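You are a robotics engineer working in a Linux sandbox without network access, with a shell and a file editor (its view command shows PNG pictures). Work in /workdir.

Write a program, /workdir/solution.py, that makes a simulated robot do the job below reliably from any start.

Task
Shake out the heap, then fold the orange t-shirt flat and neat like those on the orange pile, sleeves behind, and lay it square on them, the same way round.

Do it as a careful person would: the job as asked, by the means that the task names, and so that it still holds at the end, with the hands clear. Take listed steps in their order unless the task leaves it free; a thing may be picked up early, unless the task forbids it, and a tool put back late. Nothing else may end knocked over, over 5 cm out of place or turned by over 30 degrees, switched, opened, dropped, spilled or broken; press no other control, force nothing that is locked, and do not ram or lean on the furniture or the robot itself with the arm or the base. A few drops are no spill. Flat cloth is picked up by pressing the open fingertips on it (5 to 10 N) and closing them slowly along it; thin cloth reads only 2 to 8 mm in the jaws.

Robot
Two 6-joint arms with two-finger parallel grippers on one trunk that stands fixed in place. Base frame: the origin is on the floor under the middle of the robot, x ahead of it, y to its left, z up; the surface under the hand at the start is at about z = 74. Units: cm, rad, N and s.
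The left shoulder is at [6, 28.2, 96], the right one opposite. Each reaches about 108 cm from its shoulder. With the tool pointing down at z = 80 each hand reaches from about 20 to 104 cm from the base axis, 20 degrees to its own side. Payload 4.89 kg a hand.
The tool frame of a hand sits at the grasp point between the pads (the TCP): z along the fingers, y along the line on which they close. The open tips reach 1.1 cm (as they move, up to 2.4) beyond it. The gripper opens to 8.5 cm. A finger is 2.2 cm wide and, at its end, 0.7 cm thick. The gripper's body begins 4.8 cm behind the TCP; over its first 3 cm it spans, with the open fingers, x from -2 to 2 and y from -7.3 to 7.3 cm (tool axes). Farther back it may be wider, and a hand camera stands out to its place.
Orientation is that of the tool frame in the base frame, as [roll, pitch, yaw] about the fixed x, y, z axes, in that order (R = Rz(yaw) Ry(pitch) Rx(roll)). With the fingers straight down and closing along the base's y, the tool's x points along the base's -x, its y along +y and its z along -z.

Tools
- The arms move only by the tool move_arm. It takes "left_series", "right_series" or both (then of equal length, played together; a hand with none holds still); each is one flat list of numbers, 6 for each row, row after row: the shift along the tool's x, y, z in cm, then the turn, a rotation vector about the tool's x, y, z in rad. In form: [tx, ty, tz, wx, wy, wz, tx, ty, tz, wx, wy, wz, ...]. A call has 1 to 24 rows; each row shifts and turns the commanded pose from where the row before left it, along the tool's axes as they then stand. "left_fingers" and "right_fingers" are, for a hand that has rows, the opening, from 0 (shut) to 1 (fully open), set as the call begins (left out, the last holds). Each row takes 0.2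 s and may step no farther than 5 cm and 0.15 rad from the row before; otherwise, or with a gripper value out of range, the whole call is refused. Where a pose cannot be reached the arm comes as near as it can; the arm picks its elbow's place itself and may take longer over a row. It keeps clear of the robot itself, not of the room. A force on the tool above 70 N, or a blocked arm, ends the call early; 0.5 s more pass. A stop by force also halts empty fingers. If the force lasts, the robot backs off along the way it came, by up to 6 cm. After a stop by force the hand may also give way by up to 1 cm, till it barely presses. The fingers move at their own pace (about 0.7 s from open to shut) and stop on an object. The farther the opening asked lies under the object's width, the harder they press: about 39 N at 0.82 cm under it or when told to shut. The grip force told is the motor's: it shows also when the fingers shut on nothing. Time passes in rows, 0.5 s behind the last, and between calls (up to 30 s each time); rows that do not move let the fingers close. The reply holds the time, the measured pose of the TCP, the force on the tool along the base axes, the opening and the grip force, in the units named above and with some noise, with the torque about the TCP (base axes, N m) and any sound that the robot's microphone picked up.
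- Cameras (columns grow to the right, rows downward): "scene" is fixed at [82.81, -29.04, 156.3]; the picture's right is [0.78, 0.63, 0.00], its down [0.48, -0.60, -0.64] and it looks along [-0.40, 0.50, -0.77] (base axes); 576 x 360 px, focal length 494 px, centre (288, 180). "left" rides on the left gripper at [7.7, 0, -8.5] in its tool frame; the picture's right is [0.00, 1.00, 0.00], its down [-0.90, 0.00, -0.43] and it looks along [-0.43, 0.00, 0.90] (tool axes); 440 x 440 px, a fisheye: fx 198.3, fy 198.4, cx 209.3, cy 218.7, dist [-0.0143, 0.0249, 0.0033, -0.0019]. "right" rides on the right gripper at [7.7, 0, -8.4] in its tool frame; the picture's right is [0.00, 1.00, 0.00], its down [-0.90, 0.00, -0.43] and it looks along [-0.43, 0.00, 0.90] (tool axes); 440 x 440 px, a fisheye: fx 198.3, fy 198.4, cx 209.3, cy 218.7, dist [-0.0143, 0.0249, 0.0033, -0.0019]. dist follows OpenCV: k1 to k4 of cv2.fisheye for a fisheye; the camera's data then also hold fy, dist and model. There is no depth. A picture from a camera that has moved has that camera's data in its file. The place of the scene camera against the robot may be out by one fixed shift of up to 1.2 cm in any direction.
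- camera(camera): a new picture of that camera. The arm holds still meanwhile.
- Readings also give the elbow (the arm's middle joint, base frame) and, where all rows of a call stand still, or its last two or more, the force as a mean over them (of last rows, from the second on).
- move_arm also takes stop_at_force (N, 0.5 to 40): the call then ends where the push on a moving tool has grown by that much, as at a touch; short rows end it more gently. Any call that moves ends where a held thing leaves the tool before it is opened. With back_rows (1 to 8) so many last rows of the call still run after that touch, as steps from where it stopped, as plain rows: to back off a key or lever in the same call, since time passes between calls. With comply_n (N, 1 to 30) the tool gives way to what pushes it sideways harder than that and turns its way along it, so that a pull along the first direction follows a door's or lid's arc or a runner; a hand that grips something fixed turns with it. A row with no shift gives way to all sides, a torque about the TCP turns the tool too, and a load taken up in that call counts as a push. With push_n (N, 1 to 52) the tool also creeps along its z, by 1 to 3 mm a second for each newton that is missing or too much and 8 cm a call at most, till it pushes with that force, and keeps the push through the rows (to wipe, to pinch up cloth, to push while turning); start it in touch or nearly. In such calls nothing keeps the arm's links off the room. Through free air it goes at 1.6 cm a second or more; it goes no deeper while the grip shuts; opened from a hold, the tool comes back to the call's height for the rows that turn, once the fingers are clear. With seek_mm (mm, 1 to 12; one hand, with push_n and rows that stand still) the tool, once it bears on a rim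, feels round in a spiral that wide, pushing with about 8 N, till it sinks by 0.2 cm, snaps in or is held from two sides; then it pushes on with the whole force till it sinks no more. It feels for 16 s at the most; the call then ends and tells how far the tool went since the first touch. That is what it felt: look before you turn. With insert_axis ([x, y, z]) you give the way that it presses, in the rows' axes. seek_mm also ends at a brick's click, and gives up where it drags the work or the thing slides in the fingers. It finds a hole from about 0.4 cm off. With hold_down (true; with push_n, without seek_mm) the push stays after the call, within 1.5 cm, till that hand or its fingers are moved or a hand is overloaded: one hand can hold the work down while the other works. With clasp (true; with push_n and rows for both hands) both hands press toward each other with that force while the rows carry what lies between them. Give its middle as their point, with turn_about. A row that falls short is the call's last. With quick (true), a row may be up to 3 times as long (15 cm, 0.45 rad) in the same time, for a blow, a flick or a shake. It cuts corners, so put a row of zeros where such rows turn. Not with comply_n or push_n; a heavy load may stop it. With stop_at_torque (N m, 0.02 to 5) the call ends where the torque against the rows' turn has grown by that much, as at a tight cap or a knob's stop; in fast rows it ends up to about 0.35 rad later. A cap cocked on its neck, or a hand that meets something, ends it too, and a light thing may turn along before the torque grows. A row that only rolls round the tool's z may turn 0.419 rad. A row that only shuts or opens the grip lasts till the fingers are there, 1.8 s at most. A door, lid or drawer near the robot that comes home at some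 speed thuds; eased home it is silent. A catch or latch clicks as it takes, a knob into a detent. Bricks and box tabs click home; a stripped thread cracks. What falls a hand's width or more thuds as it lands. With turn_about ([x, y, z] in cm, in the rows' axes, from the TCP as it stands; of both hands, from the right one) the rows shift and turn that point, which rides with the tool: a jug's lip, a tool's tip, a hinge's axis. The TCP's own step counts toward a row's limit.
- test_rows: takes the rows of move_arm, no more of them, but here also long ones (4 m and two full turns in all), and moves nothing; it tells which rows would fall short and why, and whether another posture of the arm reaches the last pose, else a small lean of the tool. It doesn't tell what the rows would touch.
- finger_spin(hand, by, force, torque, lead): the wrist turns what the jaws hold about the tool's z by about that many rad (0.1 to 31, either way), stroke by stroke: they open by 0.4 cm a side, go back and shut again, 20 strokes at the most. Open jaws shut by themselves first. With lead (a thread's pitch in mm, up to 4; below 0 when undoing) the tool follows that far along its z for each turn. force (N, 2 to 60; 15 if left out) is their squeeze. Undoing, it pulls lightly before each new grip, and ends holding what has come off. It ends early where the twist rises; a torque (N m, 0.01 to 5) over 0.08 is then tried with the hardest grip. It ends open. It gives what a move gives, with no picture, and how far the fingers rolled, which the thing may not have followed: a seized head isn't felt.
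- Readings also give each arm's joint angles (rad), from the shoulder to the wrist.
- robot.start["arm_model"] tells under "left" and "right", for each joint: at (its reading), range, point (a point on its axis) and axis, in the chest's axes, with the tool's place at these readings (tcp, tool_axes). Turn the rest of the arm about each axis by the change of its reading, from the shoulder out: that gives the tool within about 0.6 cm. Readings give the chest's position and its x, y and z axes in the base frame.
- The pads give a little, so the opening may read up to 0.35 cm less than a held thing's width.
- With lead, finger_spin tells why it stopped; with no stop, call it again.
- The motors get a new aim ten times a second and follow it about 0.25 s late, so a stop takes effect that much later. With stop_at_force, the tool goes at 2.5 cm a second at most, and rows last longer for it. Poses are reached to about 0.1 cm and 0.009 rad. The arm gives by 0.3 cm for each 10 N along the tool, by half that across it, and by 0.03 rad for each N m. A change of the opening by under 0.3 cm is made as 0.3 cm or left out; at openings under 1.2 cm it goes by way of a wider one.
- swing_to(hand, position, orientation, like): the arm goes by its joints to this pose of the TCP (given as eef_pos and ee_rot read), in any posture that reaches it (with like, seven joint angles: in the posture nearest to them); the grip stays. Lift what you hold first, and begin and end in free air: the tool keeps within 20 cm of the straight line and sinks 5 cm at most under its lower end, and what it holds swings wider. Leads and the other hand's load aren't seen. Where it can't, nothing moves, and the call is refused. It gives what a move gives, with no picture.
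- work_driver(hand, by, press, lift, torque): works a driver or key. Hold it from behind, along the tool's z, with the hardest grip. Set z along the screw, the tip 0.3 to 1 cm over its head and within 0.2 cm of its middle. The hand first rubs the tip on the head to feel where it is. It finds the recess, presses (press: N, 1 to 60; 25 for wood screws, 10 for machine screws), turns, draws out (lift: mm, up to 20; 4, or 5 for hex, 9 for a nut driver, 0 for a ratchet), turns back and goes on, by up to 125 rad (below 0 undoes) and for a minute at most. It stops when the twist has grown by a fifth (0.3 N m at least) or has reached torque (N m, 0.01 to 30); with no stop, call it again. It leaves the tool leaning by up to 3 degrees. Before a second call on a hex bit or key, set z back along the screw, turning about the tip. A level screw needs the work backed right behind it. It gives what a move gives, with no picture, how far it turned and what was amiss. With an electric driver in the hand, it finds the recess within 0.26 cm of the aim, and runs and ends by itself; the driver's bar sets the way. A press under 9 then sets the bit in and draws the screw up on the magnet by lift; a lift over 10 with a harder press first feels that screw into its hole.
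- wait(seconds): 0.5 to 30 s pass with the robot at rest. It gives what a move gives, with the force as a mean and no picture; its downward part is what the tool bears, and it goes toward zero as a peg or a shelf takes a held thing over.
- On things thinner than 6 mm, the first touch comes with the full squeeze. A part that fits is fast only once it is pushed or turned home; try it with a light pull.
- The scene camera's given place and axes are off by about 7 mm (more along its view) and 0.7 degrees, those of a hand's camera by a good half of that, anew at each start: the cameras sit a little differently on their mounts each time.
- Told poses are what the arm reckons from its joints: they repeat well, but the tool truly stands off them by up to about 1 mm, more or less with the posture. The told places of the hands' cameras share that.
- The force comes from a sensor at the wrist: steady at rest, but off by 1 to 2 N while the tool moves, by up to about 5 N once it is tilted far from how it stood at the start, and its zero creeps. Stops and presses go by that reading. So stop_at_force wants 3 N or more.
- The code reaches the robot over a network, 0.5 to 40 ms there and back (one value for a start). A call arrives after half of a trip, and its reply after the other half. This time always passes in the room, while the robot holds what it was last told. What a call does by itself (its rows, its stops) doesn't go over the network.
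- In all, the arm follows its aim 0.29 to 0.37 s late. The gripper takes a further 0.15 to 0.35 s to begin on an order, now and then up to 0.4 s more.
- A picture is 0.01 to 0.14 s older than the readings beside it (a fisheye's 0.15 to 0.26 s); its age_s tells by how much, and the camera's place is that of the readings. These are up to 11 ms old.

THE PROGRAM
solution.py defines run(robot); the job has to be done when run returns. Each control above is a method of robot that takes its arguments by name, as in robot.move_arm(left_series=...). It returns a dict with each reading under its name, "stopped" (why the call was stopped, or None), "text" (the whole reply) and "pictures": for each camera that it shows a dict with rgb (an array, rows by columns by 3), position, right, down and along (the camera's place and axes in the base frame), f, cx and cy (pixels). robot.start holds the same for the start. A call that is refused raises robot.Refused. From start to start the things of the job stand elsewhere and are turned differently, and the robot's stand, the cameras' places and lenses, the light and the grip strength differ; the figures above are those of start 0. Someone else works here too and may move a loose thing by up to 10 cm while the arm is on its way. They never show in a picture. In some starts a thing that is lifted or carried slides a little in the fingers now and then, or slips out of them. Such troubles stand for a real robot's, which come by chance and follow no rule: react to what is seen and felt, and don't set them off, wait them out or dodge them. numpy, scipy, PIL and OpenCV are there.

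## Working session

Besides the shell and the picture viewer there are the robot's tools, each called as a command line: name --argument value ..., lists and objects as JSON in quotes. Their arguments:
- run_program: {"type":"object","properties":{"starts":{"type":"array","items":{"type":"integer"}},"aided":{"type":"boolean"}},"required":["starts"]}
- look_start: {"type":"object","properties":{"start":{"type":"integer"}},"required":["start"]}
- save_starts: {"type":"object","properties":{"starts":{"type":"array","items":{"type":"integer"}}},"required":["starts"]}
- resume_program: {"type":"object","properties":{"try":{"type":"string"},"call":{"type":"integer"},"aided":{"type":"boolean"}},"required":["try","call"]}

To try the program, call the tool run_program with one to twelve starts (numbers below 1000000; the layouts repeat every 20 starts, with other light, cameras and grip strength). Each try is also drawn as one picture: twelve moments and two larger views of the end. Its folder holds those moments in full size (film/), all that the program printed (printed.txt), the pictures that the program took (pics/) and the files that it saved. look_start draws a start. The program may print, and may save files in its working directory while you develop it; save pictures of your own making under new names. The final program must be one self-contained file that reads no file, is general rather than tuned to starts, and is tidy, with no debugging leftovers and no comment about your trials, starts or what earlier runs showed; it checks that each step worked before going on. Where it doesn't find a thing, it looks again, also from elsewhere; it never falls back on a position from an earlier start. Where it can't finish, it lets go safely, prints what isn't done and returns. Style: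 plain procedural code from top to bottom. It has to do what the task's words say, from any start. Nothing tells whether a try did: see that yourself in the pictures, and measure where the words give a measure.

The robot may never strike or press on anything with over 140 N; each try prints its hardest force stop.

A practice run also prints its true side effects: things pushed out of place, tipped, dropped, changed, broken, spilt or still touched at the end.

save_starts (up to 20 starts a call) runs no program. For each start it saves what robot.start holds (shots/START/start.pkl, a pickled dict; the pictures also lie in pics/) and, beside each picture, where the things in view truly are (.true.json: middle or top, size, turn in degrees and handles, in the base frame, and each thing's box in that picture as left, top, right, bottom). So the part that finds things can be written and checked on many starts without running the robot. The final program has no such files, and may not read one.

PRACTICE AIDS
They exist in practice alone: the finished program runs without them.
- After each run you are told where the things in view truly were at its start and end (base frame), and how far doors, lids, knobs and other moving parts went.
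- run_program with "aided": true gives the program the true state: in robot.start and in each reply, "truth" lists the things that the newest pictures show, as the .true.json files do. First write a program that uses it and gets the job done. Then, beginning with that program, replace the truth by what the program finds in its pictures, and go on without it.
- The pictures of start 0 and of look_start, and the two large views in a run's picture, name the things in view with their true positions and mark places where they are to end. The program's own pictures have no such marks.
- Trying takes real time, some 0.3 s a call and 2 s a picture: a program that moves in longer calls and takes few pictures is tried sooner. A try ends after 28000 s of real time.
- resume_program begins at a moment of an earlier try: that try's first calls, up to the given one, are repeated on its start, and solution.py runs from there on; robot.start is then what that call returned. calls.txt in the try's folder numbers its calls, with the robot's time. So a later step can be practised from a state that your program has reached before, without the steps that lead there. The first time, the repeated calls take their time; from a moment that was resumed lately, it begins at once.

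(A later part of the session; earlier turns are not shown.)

run_program --starts '[160,161,162,163,165,166,168,169,170,171,173,178]'

```text
start 160: the program ran to its end; ended at 213 s after 122 calls; force stops 0; side effects: none; picture: runs/050_start160/film.png
truly, at the start (base frame, cm): orange t-shirt middle [54.8, 1.5, 77.6], its own corners (two of the hem, then the upper outer ends) [[48.8, 1.3, 74.4], [54.5, 1.8, 74.3], [58.2, -7.8, 74.3], [50.5, 8.6, 74.3]], the middle of its top edge [63.2, 0.1, 74.4], 19% lying open; clamp board middle [58.5, -33.5, 76.9], turned -90.0 degrees; blue clamp bar middle [74.7, -33.5, 74.7], turned -90.0 degrees; black knob nut middle [63.0, -52.7, 74.8], turned 90.0 degrees; round blue block middle [55.0, -53.5, 74.8], turned 90.0 degrees; black knob nut middle [69.5, -52.7, 74.8], turned 90.0 degrees; yellow napkin middle [57.4, 45.8, 76.1], its own corners [[53.3, 51.2, 74.0], [49.5, 39.9, 75.0], [55.0, 38.0, 74.1], [69.3, 56.1, 74.1]], 26% lying open; shallow wooden tray middle [89.2, -34.4, 76.2], turned -94.0 degrees
truly, at the end (base frame, cm): orange t-shirt middle [84.1, 42.9, 79.7], its own corners (two of the hem, then the upper outer ends) [[92.9, 47.3, 79.1], [91.9, 40.4, 78.3], [83.7, 46.5, 79.1], [87.8, 38.4, 80.5]], the middle of its top edge [95.2, 43.8, 78.3], 25% lying open; folded orange t-shirt middle [85.9, 42.6, 77.1], turned -90.0 degrees; folded orange t-shirt middle [86.9, 42.9, 75.0], turned -93.0 degrees; yellow napkin middle [57.4, 45.8, 76.1], its own corners [[53.3, 51.2, 74.0], [49.5, 39.9, 75.0], [55.0, 38.0, 74.1], [69.3, 56.1, 74.1]], 26% lying open; clamp board middle [58.5, -33.5, 76.9], turned -90.0 degrees; round blue block middle [55.0, -53.5, 74.8], turned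 90.0 degrees; black knob nut middle [63.0, -52.7, 74.8], turned 90.0 degrees
The shirt lies folded on the pile.

start 161: the program ran to its end; ended at 196 s after 121 calls; force stops 0; side effects: none; picture: runs/050_start161/film.png
truly, at the start (base frame, cm): orange t-shirt middle [59.8, -8.5, 77.6], its own corners (two of the hem, then the upper outer ends) [[53.8, -8.7, 74.4], [59.5, -8.2, 74.3], [63.2, -17.8, 74.3], [55.5, -1.4, 74.3]], the middle of its top edge [68.2, -9.9, 74.4], 19% lying open; yellow napkin middle [62.4, 35.8, 76.1], its own corners [[58.3, 41.2, 74.0], [54.5, 29.9, 75.0], [60.0, 28.0, 74.1], [74.3, 46.1, 74.1]], 26% lying open; clamp board middle [63.5, -43.5, 76.9], turned -90.0 degrees; blue clamp bar middle [79.7, -43.5, 74.7], turned -90.0 degrees; black knob nut middle [68.0, -62.7, 74.8], turned 90.0 degrees; black knob nut middle [74.5, -62.7, 74.8], turned 90.0 degrees; round blue block middle [60.0, -63.5, 74.8], turned 90.0 degrees; folded orange t-shirt middle [89.7, 33.7, 77.1], turned -78.0 degrees
truly, at the end (base frame, cm): orange t-shirt middle [87.9, 33.5, 79.6], its own corners (two of the hem, then the upper outer ends) [[96.1, 38.5, 78.4], [94.0, 33.4, 78.3], [87.5, 36.5, 79.0], [92.5, 30.9, 80.7]], the middle of its top edge [99.8, 34.5, 79.5], 26% lying open; folded orange t-shirt middle [89.7, 33.7, 77.1], turned -78.0 degrees; folded orange t-shirt middle [90.8, 35.0, 75.0], turned -81.0 degrees; yellow napkin middle [62.4, 35.8, 76.0], its own corners [[58.3, 41.2, 74.0], [54.5, 29.9, 75.0], [60.0, 28.0, 74.1], [74.3, 46.1, 74.1]], 26% lying open; clamp board middle [63.5, -43.5, 76.9], turned -90.0 degrees
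The shirt lies folded on the pile.

start 162: the program ran to its end; ended at 203 s after 122 calls; force stops 0; side effects: none; picture: runs/050_start162/film.png
truly, at the start (base frame, cm): orange t-shirt middle [54.8, 1.5, 77.6], its own corners (two of the hem, then the upper outer ends) [[48.8, 1.3, 74.4], [54.5, 1.8, 74.3], [58.2, -7.8, 74.3], [50.5, 8.6, 74.3]], the middle of its top edge [63.2, 0.1, 74.4], 19% lying open; yellow napkin middle [57.4, 45.8, 76.1], its own corners [[53.3, 51.2, 74.0], [49.5, 39.9, 75.0], [55.0, 38.0, 74.1], [69.3, 56.1, 74.1]], 26% lying open; clamp board middle [58.5, -33.5, 76.9], turned -90.0 degrees; folded orange t-shirt middle [85.8, 42.0, 77.1], turned -87.0 degrees; blue clamp bar middle [74.7, -33.5, 74.7], turned -90.0 degrees
truly, at the end (base frame, cm): orange t-shirt middle [84.0, 42.1, 79.6], its own corners (two of the hem, then the upper outer ends) [[93.3, 47.8, 78.3], [92.4, 40.7, 78.8], [83.3, 44.5, 78.9], [88.3, 38.2, 81.0]], the middle of its top edge [95.5, 42.4, 79.2], 26% lying open; folded orange t-shirt middle [85.8, 42.0, 77.1], turned -87.0 degrees; folded orange t-shirt middle [87.0, 42.6, 75.0], turned -89.0 degrees; yellow napkin middle [57.4, 45.8, 76.0], its own corners [[53.3, 51.2, 74.0], [49.5, 39.9, 75.0], [55.0, 38.0, 74.1], [69.3, 56.1, 74.1]], 26% lying open; clamp board middle [58.5, -33.5, 76.9], turned -90.0 degrees; round blue block middle [55.0, -53.5, 74.8], turned 90.0 degrees; black knob nut middle [63.0, -52.7, 74.8], turned 90.0 degrees
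The shirt lies folded on the pile.

start 163: the program ran to its end; ended at 619 s after 350 calls; force stops 0; side effects: none; picture: runs/050_start163/film.png
truly, at the start (base frame, cm): orange t-shirt middle [59.1, 5.5, 77.6], its own corners (two of the hem, then the upper outer ends) [[65.2, 5.7, 74.4], [59.5, 5.2, 74.3], [55.8, 14.8, 74.3], [63.5, -1.6, 74.3]], the middle of its top edge [50.8, 6.9, 74.2], 19% lying open; clamp board middle [63.5, -28.5, 76.9], turned -90.0 degrees; yellow napkin middle [62.4, 50.8, 76.1], its own corners [[58.3, 56.2, 74.0], [54.5, 44.9, 75.0], [60.0, 43.0, 74.1], [74.3, 61.1, 74.1]], 26% lying open; folded orange t-shirt middle [90.5, 49.3, 77.1], turned -81.0 degrees; folded orange t-shirt middle [91.6, 50.4, 75.0], turned -83.0 degrees; blue clamp bar middle [79.7, -28.5, 74.7], turned -90.0 degrees; round blue block middle [60.0, -48.5, 74.8], turned 90.0 degrees
truly, at the end (base frame, cm): orange t-shirt middle [88.9, 49.0, 79.6], its own corners (two of the hem, then the upper outer ends) [[98.6, 53.5, 78.9], [99.2, 48.1, 78.9], [88.8, 52.3, 79.0], [92.7, 44.4, 79.5]], the middle of its top edge [100.2, 50.3, 79.1], 25% lying open; folded orange t-shirt middle [90.5, 49.2, 77.1], turned -81.0 degrees; folded orange t-shirt middle [91.6, 50.4, 75.0], turned -83.0 degrees; yellow napkin middle [62.4, 50.9, 76.0], its own corners [[58.3, 56.2, 74.1], [54.5, 44.9, 75.0], [60.0, 43.0, 74.1], [74.3, 61.1, 74.1]], 26% lying open; clamp board middle [63.5, -28.5, 76.9], turned -90.0 degrees; round blue block middle [60.0, -48.5, 74.8], turned 90.0 degrees
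Setback: the shirt has lost its square shape.
The shirt lies folded on the pile.

start 165: the program ran to its end; ended at 230 s after 141 calls; force stops 0; side effects: none; picture: runs/050_start165/film.png
truly, at the start (base frame, cm): orange t-shirt middle [54.1, -9.5, 77.6], its own corners (two of the hem, then the upper outer ends) [[60.2, -9.3, 74.4], [54.5, -9.8, 74.3], [50.8, -0.2, 74.3], [58.5, -16.6, 74.3]], the middle of its top edge [45.8, -8.1, 74.2], 19% lying open; clamp board middle [58.5, -43.5, 76.9], turned -90.0 degrees; blue clamp bar middle [74.7, -43.5, 74.7], turned -90.0 degrees; black knob nut middle [63.0, -62.7, 74.8], turned 90.0 degrees; round blue block middle [55.0, -63.5, 74.8], turned 90.0 degrees; black knob nut middle [69.5, -62.7, 74.8], turned 90.0 degrees; shallow wooden tray middle [91.1, -44.8, 76.2], turned -86.0 degrees; yellow napkin middle [57.4, 35.8, 76.1], its own corners [[53.3, 41.2, 74.0], [49.5, 29.9, 75.0], [55.0, 28.0, 74.1], [69.3, 46.1, 74.1]], 26% lying open
truly, at the end (base frame, cm): orange t-shirt middle [81.9, 36.0, 79.6], its own corners (two of the hem, then the upper outer ends) [[89.6, 41.2, 78.4], [90.3, 34.7, 78.4], [80.9, 38.5, 78.9], [86.1, 32.4, 80.5]], the middle of its top edge [93.8, 35.5, 78.3], 27% lying open; folded orange t-shirt middle [84.0, 36.1, 77.1], turned -81.0 degrees; folded orange t-shirt middle [85.1, 37.3, 75.0], turned -83.0 degrees; yellow napkin middle [57.4, 35.8, 76.1], its own corners [[53.3, 41.2, 74.0], [49.5, 29.9, 75.0], [55.0, 28.0, 74.1], [69.3, 46.1, 74.1]], 26% lying open; clamp board middle [58.5, -43.5, 76.9], turned -90.0 degrees; round blue block middle [55.0, -63.5, 74.8], turned 90.0 degrees
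The shirt lies folded on the pile.

start 166: the program ran to its end; ended at 210 s after 122 calls; force stops 0; side effects: none; picture: runs/050_start166/film.png
truly, at the start (base frame, cm): orange t-shirt middle [54.8, -3.5, 77.6], its own corners (two of the hem, then the upper outer ends) [[48.8, -3.7, 74.4], [54.5, -3.2, 74.3], [58.2, -12.8, 74.3], [50.5, 3.6, 74.3]], the middle of its top edge [63.2, -4.9, 74.4], 19% lying open; yellow napkin middle [57.4, 40.8, 76.1], its own corners [[53.3, 46.2, 74.0], [49.5, 34.9, 75.0], [55.0, 33.0, 74.1], [69.3, 51.1, 74.1]], 26% lying open; folded orange t-shirt middle [85.2, 38.3, 77.1], turned -90.0 degrees; clamp board middle [58.5, -38.5, 76.9], turned -90.0 degrees; folded orange t-shirt middle [86.2, 38.6, 75.0], turned -93.0 degrees; blue clamp bar middle [74.7, -38.5, 74.7], turned -90.0 degrees; black knob nut middle [63.0, -57.7, 74.8], turned 90.0 degrees; black knob nut middle [69.5, -57.7, 74.8], turned 90.0 degrees; round blue block middle [55.0, -58.5, 74.8], turned 90.0 degrees; shallow wooden tray middle [90.5, -37.2, 76.2], turned -88.0 degrees
truly, at the end (base frame, cm): orange t-shirt middle [82.8, 38.4, 79.6], its own corners (two of the hem, then the upper outer ends) [[91.0, 40.7, 79.1], [92.2, 36.9, 78.9], [84.0, 43.4, 79.1], [86.8, 33.9, 80.6]], the middle of its top edge [94.3, 38.0, 78.3], 26% lying open; folded orange t-shirt middle [85.2, 38.3, 77.1], turned -90.0 degrees; folded orange t-shirt middle [86.2, 38.6, 75.0], turned -93.0 degrees; yellow napkin middle [57.4, 40.8, 76.1], its own corners [[53.3, 46.2, 74.0], [49.5, 34.9, 75.0], [55.0, 33.0, 74.1], [69.3, 51.1, 74.1]], 26% lying open; clamp board middle [58.5, -38.5, 76.9], turned -90.0 degrees; round blue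 block middle [55.0, -58.5, 74.8], turned 90.0 degrees
The shirt lies folded on the pile.

start 168: the program ran to its end; ended at 211 s after 122 calls; force stops 0; side effects: none; picture: runs/050_start168/film.png
truly, at the start (base frame, cm): orange t-shirt middle [54.8, 6.5, 77.6], its own corners (two of the hem, then the upper outer ends) [[48.8, 6.3, 74.4], [54.5, 6.8, 74.3], [58.2, -2.8, 74.3], [50.5, 13.6, 74.3]], the middle of its top edge [63.2, 5.1, 74.4], 19% lying open; yellow napkin middle [57.4, 50.8, 76.1], its own corners [[53.3, 56.2, 74.0], [49.5, 44.9, 75.0], [55.0, 43.0, 74.1], [69.3, 61.1, 74.1]], 26% lying open; clamp board middle [58.5, -28.5, 76.9], turned -90.0 degrees; folded orange t-shirt middle [84.0, 48.8, 77.1], turned -83.0 degrees; folded orange t-shirt middle [85.2, 49.7, 75.0], turned -86.0 degrees; blue clamp bar middle [74.7, -28.5, 74.7], turned -90.0 degrees
truly, at the end (base frame, cm): orange t-shirt middle [82.3, 48.6, 79.7], its own corners (two of the hem, then the upper outer ends) [[89.8, 55.2, 79.8], [90.4, 47.7, 78.7], [83.2, 51.9, 79.4], [86.0, 45.1, 80.2]], the middle of its top edge [93.3, 48.1, 78.4], 26% lying open; folded orange t-shirt middle [84.0, 48.8, 77.1], turned -83.0 degrees; folded orange t-shirt middle [85.2, 49.7, 75.0], turned -86.0 degrees; yellow napkin middle [57.4, 50.8, 76.1], its own corners [[53.3, 56.2, 74.0], [49.5, 44.8, 75.0], [55.0, 43.0, 74.1], [69.3, 61.1, 74.1]], 26% lying open; clamp board middle [58.5, -28.5, 76.9], turned -90.0 degrees; round blue block middle [55.0, -48.5, 74.8], turned 90.0 degrees; black knob nut middle [63.0, -47.7, 74.8], turned 90.0 degrees
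The shirt lies folded on the pile.

start 169: the program ran to its end; ended at 216 s after 122 calls; force stops 0; side effects: none; picture: runs/050_start169/film.png
truly, at the start (base frame, cm): orange t-shirt middle [64.8, 1.5, 77.6], its own corners (two of the hem, then the upper outer ends) [[58.8, 1.3, 74.4], [64.5, 1.8, 74.3], [68.2, -7.8, 74.3], [60.5, 8.6, 74.3]], the middle of its top edge [73.2, 0.1, 74.4], 19% lying open; yellow napkin middle [67.4, 45.8, 76.1], its own corners [[63.3, 51.2, 74.0], [59.5, 39.9, 75.0], [65.0, 38.0, 74.1], [79.3, 56.1, 74.1]], 26% lying open; clamp board middle [68.5, -33.5, 76.9], turned -90.0 degrees; folded orange t-shirt middle [93.3, 43.9, 77.1], turned -80.0 degrees; blue clamp bar middle [84.7, -33.5, 74.7], turned -90.0 degrees; folded orange t-shirt middle [94.4, 45.1, 75.0], turned -83.0 degrees
truly, at the end (base frame, cm): orange t-shirt middle [91.0, 44.2, 79.7], its own corners (two of the hem, then the upper outer ends) [[98.9, 48.8, 78.3], [99.6, 44.3, 80.2], [91.5, 47.2, 79.0], [94.9, 41.3, 80.8]], the middle of its top edge [100.6, 45.2, 78.3], 25% lying open; folded orange t-shirt middle [93.3, 43.9, 77.1], turned -80.0 degrees; folded orange t-shirt middle [94.4, 45.1, 75.0], turned -83.0 degrees; yellow napkin middle [67.4, 45.8, 76.1], its own corners [[63.3, 51.2, 74.0], [59.5, 39.8, 75.0], [65.0, 38.0, 74.1], [79.3, 56.1, 74.1]], 26% lying open; clamp board middle [68.5, -33.5, 76.9], turned -90.0 degrees
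The shirt lies folded on the pile.

start 170: the program ran to its end; ended at 233 s after 138 calls; force stops 0; side effects: none; picture: runs/050_start170/film.png
truly, at the start (base frame, cm): orange t-shirt middle [54.1, 0.5, 77.6], its own corners (two of the hem, then the upper outer ends) [[60.2, 0.7, 74.4], [54.5, 0.2, 74.3], [50.8, 9.8, 74.3], [58.5, -6.6, 74.3]], the middle of its top edge [45.8, 1.9, 74.2], 19% lying open; yellow napkin middle [57.4, 45.8, 76.1], its own corners [[53.3, 51.2, 74.0], [49.5, 39.9, 75.0], [55.0, 38.0, 74.1], [69.3, 56.1, 74.1]], 26% lying open; folded orange t-shirt middle [84.8, 47.0, 77.1], turned -98.0 degrees; clamp board middle [58.5, -33.5, 76.9], turned -90.0 degrees; folded orange t-shirt middle [85.8, 46.7, 75.0], turned -100.0 degrees; blue clamp bar middle [74.7, -33.5, 74.7], turned -90.0 degrees
truly, at the end (base frame, cm): orange t-shirt middle [82.1, 46.8, 79.6], its own corners (two of the hem, then the upper outer ends) [[92.2, 49.8, 78.7], [91.2, 42.7, 78.7], [81.3, 49.4, 80.2], [85.2, 42.6, 80.4]], the middle of its top edge [93.2, 43.7, 78.3], 26% lying open; folded orange t-shirt middle [84.8, 47.0, 77.1], turned -98.0 degrees; folded orange t-shirt middle [85.8, 46.7, 75.0], turned -100.0 degrees; yellow napkin middle [57.4, 45.9, 76.0], its own corners [[53.3, 51.2, 74.0], [49.5, 39.9, 75.0], [55.0, 38.0, 74.1], [69.3, 56.1, 74.1]], 26% lying open; clamp board middle [58.5, -33.5, 76.9], turned -90.0 degrees; round blue block middle [55.0, -53.5, 74.8], turned 90.0 degrees; black knob nut middle [63.0, -52.7, 74.8], turned 90.0 degrees
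The shirt lies folded on the pile.

start 171: the program ran to its end; ended at 233 s after 139 calls; force stops 0; side effects: none; picture: runs/050_start171/film.png
truly, at the start (base frame, cm): orange t-shirt middle [59.1, -4.5, 77.6], its own corners (two of the hem, then the upper outer ends) [[65.3, -4.2, 74.4], [59.5, -4.8, 74.3], [55.8, 4.8, 74.3], [63.5, -11.5, 74.3]], the middle of its top edge [50.8, -3.1, 74.2], 19% lying open; clamp board middle [63.5, -38.5, 76.9], turned -90.0 degrees; blue clamp bar middle [79.7, -38.5, 74.7], turned -90.0 degrees; black knob nut middle [68.0, -57.7, 74.8], turned 90.0 degrees; round blue block middle [60.0, -58.5, 74.8], turned 90.0 degrees; black knob nut middle [74.5, -57.7, 74.8], turned 90.0 degrees; shallow wooden tray middle [94.8, -38.9, 76.2], turned -89.0 degrees; yellow napkin middle [62.4, 40.8, 76.1], its own corners [[58.3, 46.2, 74.0], [54.5, 34.9, 75.0], [60.0, 33.0, 74.1], [74.3, 51.1, 74.1]], 26% lying open
truly, at the end (base frame, cm): orange t-shirt middle [86.7, 40.3, 79.7], its own corners (two of the hem, then the upper outer ends) [[95.7, 46.1, 78.6], [95.3, 38.5, 78.5], [88.9, 43.6, 79.0], [89.6, 35.7, 80.4]], the middle of its top edge [98.6, 38.3, 78.3], 27% lying open; folded orange t-shirt middle [88.5, 40.4, 77.1], turned -89.0 degrees; folded orange t-shirt middle [89.5, 40.8, 75.0], turned -92.0 degrees; yellow napkin middle [62.4, 40.8, 76.1], its own corners [[58.3, 46.2, 74.0], [54.5, 34.9, 75.0], [60.0, 33.0, 74.1], [74.3, 51.1, 74.1]], 26% lying open; clamp board middle [63.5, -38.5, 76.9], turned -90.0 degrees; round blue block middle [60.0, -58.5, 74.8], turned 90.0 degrees
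The shirt lies folded on the pile.

start 173: the program ran to its end; ended at 690 s after 386 calls; force stops 0; side effects: none; picture: runs/050_start173/film.png
truly, at the start (base frame, cm): orange t-shirt middle [54.1, 0.5, 77.6], its own corners (two of the hem, then the upper outer ends) [[60.2, 0.8, 74.4], [54.5, 0.2, 74.3], [50.8, 9.8, 74.3], [58.5, -6.5, 74.3]], the middle of its top edge [45.8, 1.9, 74.2], 19% lying open; clamp board middle [58.5, -33.5, 76.9], turned -90.0 degrees; blue clamp bar middle [74.7, -33.5, 74.7], turned -90.0 degrees; yellow napkin middle [57.4, 45.8, 76.1], its own corners [[53.3, 51.2, 74.0], [49.5, 39.9, 75.0], [55.0, 38.0, 74.1], [69.3, 56.1, 74.1]], 26% lying open; black knob nut middle [63.0, -52.7, 74.8], turned 90.0 degrees; black knob nut middle [69.5, -52.7, 74.8], turned 90.0 degrees; shallow wooden tray middle [89.6, -36.5, 76.2], turned -91.0 degrees; round blue block middle [55.0, -53.5, 74.8], turned 90.0 degrees; folded orange t-shirt middle [84.5, 46.9, 77.1], turned -82.0 degrees; folded orange t-shirt middle [85.6, 48.0, 75.0], turned -85.0 degrees
truly, at the end (base frame, cm): orange t-shirt middle [83.0, 47.8, 79.7], its own corners (two of the hem, then the upper outer ends) [[91.5, 53.0, 78.3], [92.1, 44.8, 79.0], [82.6, 50.9, 78.9], [87.7, 44.2, 80.7]], the middle of its top edge [93.6, 47.8, 78.6], 26% lying open; folded orange t-shirt middle [84.5, 46.9, 77.1], turned -82.0 degrees; folded orange t-shirt middle [85.6, 48.0, 75.0], turned -85.0 degrees; yellow napkin middle [57.4, 45.8, 76.1], its own corners [[53.3, 51.2, 74.0], [49.5, 39.9, 75.0], [55.0, 38.0, 74.1], [69.3, 56.1, 74.1]], 26% lying open; clamp board middle [58.5, -33.5, 76.9], turned -90.0 degrees; round blue block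 middle [55.0, -53.5, 74.8], turned 90.0 degrees
Setback: the shirt has lost its square shape.
The shirt lies folded on the pile.

start 178: the program ran to its end; ended at 233 s after 139 calls; force stops 0; side effects: none; picture: runs/050_start178/film.png
truly, at the start (base frame, cm): orange t-shirt middle [54.1, 5.5, 77.6], its own corners (two of the hem, then the upper outer ends) [[60.2, 5.7, 74.4], [54.5, 5.2, 74.3], [50.8, 14.8, 74.3], [58.5, -1.6, 74.3]], the middle of its top edge [45.8, 6.9, 74.2], 19% lying open; yellow napkin middle [57.4, 50.8, 76.1], its own corners [[53.3, 56.2, 74.0], [49.5, 44.9, 75.0], [55.0, 43.0, 74.1], [69.3, 61.1, 74.1]], 26% lying open; folded orange t-shirt middle [82.7, 49.6, 77.1], turned -86.0 degrees; clamp board middle [58.5, -28.5, 76.9], turned -90.0 degrees; blue clamp bar middle [74.7, -28.5, 74.7], turned -90.0 degrees; folded orange t-shirt middle [83.9, 50.3, 75.0], turned -89.0 degrees; shallow wooden tray middle [91.0, -32.0, 76.2], turned -83.0 degrees; black knob nut middle [63.0, -47.7, 74.8], turned 90.0 degrees; black knob nut middle [69.5, -47.7, 74.8], turned 90.0 degrees; round blue block middle [55.0, -48.5, 74.8], turned 90.0 degrees
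truly, at the end (base frame, cm): orange t-shirt middle [81.7, 50.1, 79.6], its own corners (two of the hem, then the upper outer ends) [[88.6, 53.9, 78.8], [89.9, 49.4, 78.7], [83.1, 53.3, 80.5], [85.5, 45.8, 80.4]], the middle of its top edge [93.4, 50.8, 78.3], 27% lying open; folded orange t-shirt middle [82.7, 49.6, 77.1], turned -86.0 degrees; folded orange t-shirt middle [83.9, 50.3, 75.0], turned -89.0 degrees; yellow napkin middle [57.4, 50.8, 76.1], its own corners [[53.3, 56.2, 74.0], [49.5, 44.9, 75.0], [55.0, 43.0, 74.1], [69.3, 61.1, 74.1]], 26% lying open; clamp board middle [58.5, -28.5, 76.9], turned -90.0 degrees; round blue block middle [55.0, -48.5, 74.8], turned 90.0 degrees; black knob nut middle [63.0, -47.7, 74.8], turned 90.0 degrees
The shirt lies folded on the pile.
```

```bash
cd /workdir; cat t33.py; rm -f viz/z.png; python3 t33.py runs/050_start*
```

```text
"""top views of every landing that got as far as the last check (pictures only)"""
import sys,glob,cv2,pickle,numpy as np,core as C
from devlib import loadpic,save
from land import landings
PILE={}
for o in pickle.load(open('landed.pkl','rb')): PILE[int(o['name'].split('_')[1].split('#')[0])%20]=(o['L']['c'],o['L']['A'])
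ims=[]
for d in sys.argv[1:]:
    s=int(d.split('start')[-1]); c,A=PILE[s%20]
    fs=sorted(glob.glob(d+'/pics/*_left.png'),key=lambda f:int(f.split('/')[-1].split('_')[0])); P=[loadpic(f) for f in fs]
    for p in P:
        if not (p['along'][0]<-0.2 and p['position'][0]>70): continue
        C.state['pile']=c; m=C.pile_in(C.merged_view([p],5.1)); loc=(C.outline(m)-c)@A.T
        g=1/12; U,V=np.meshgrid(np.arange(14.5,-14.5,-g),np.arange(12,-12,-g),indexing='ij'); xy=c+U[...,None]*A[0]+V[...,None]*A[1]
        im=cv2.remap(p['rgb'],C.project(p,np.dstack([xy,np.full(U.shape,80.)]))[0],None,cv2.INTER_CUBIC); im=(255*(im/255.)**0.75).astype(np.uint8)
        cv2.rectangle(im,(int((12-9.45)/g),int((14.5-11.45)/g)),(int((12+9.45)/g),int((14.5+11.45)/g)),(0,255,255),1)
        cv2.putText(im,'%d%s sq %.3f  %.1f x %.1f'%(s,'' if p is P[-1] else ' rej',C.squareness(m),*np.ptp(loc,axis=0)),(2,14),0,0.5,(0,255,0) if p is P[-1] else (0,0,255),1); ims.append(im)
n=5
while len(ims)%n: ims.append(ims[0]*0)
save('viz/z.png',np.vstack([np.hstack(ims[i:i+n]) for i in range(0,len(ims),n)]))
```

View /workdir/viz/z.png

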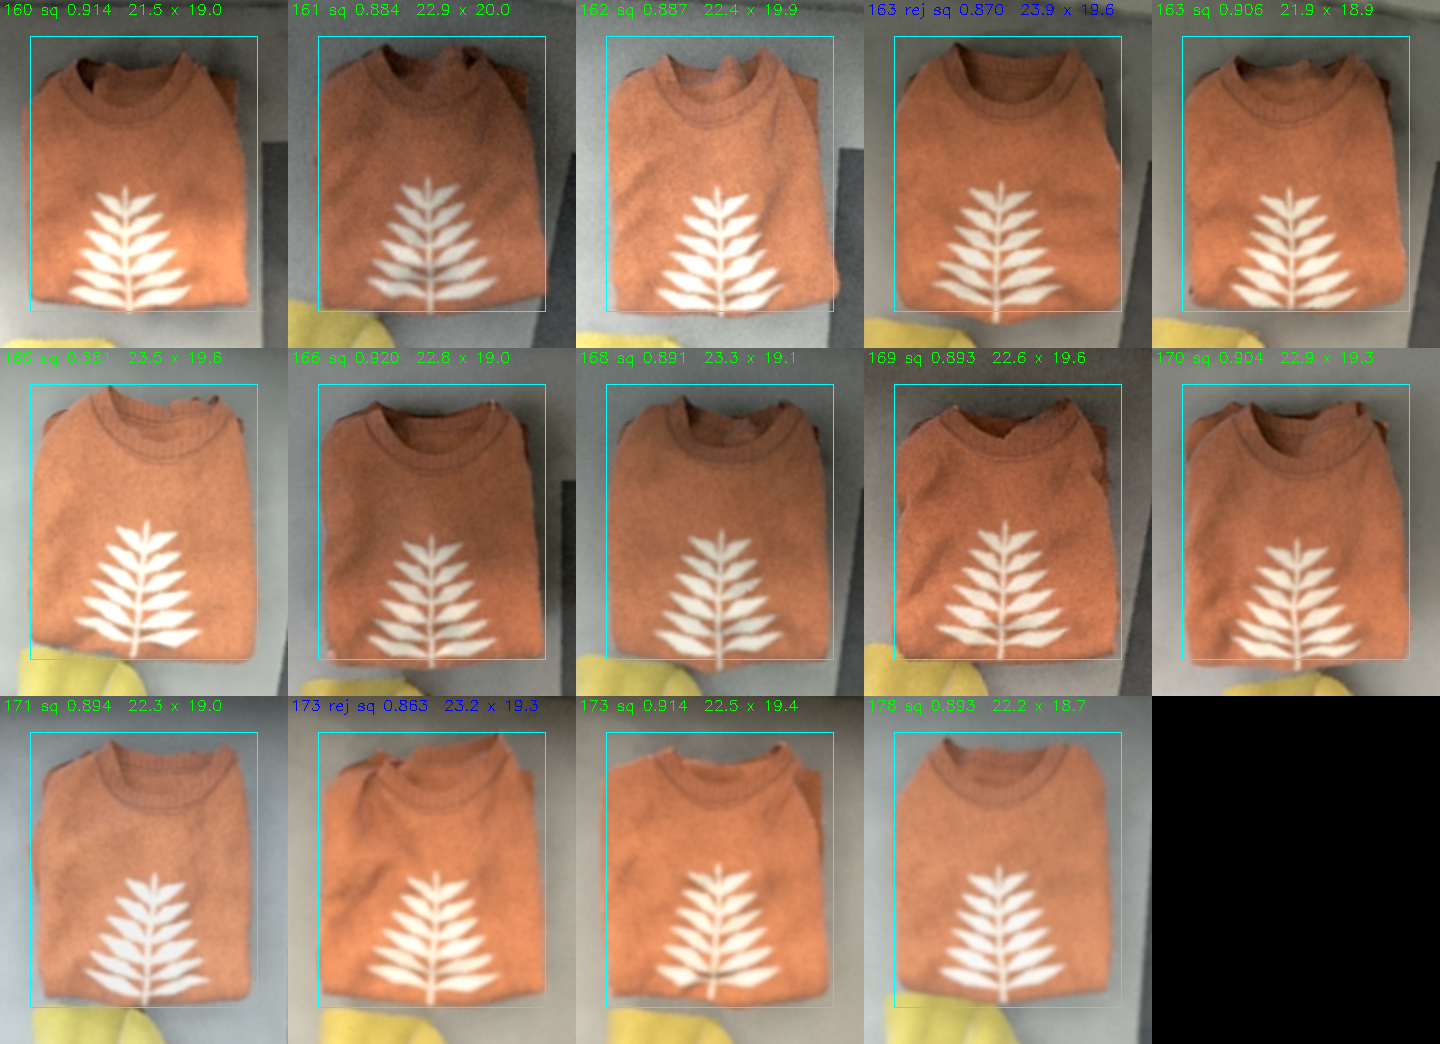

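```bash
cd /workdir; cmp solution.py runs/050_start160/solution.py && cmp solution.py core_v9.py && echo identical; grep -n -i "truth\|open(\|pickle\|debug\|trial" solution.py; grep -n "^import\|^from\|print(" solution.py; cat runs/050_start*/printed.txt | sort | uniq -c
```

```text
identical
8:from contextlib import suppress
9:from itertools import combinations
11:import cv2
12:import numpy as np
13:from scipy.ndimage import map_coordinates
14:from scipy.optimize import least_squares
15:from scipy.spatial.transform import Rotation
988:            print("The shirt lies folded on the pile.")
991:            print(f"Setback: {setback}.")
995:    print(f"Not done: the shirt is not {undone}.")
      2 Setback: the shirt has lost its square shape.
     12 The shirt lies folded on the pile.
```

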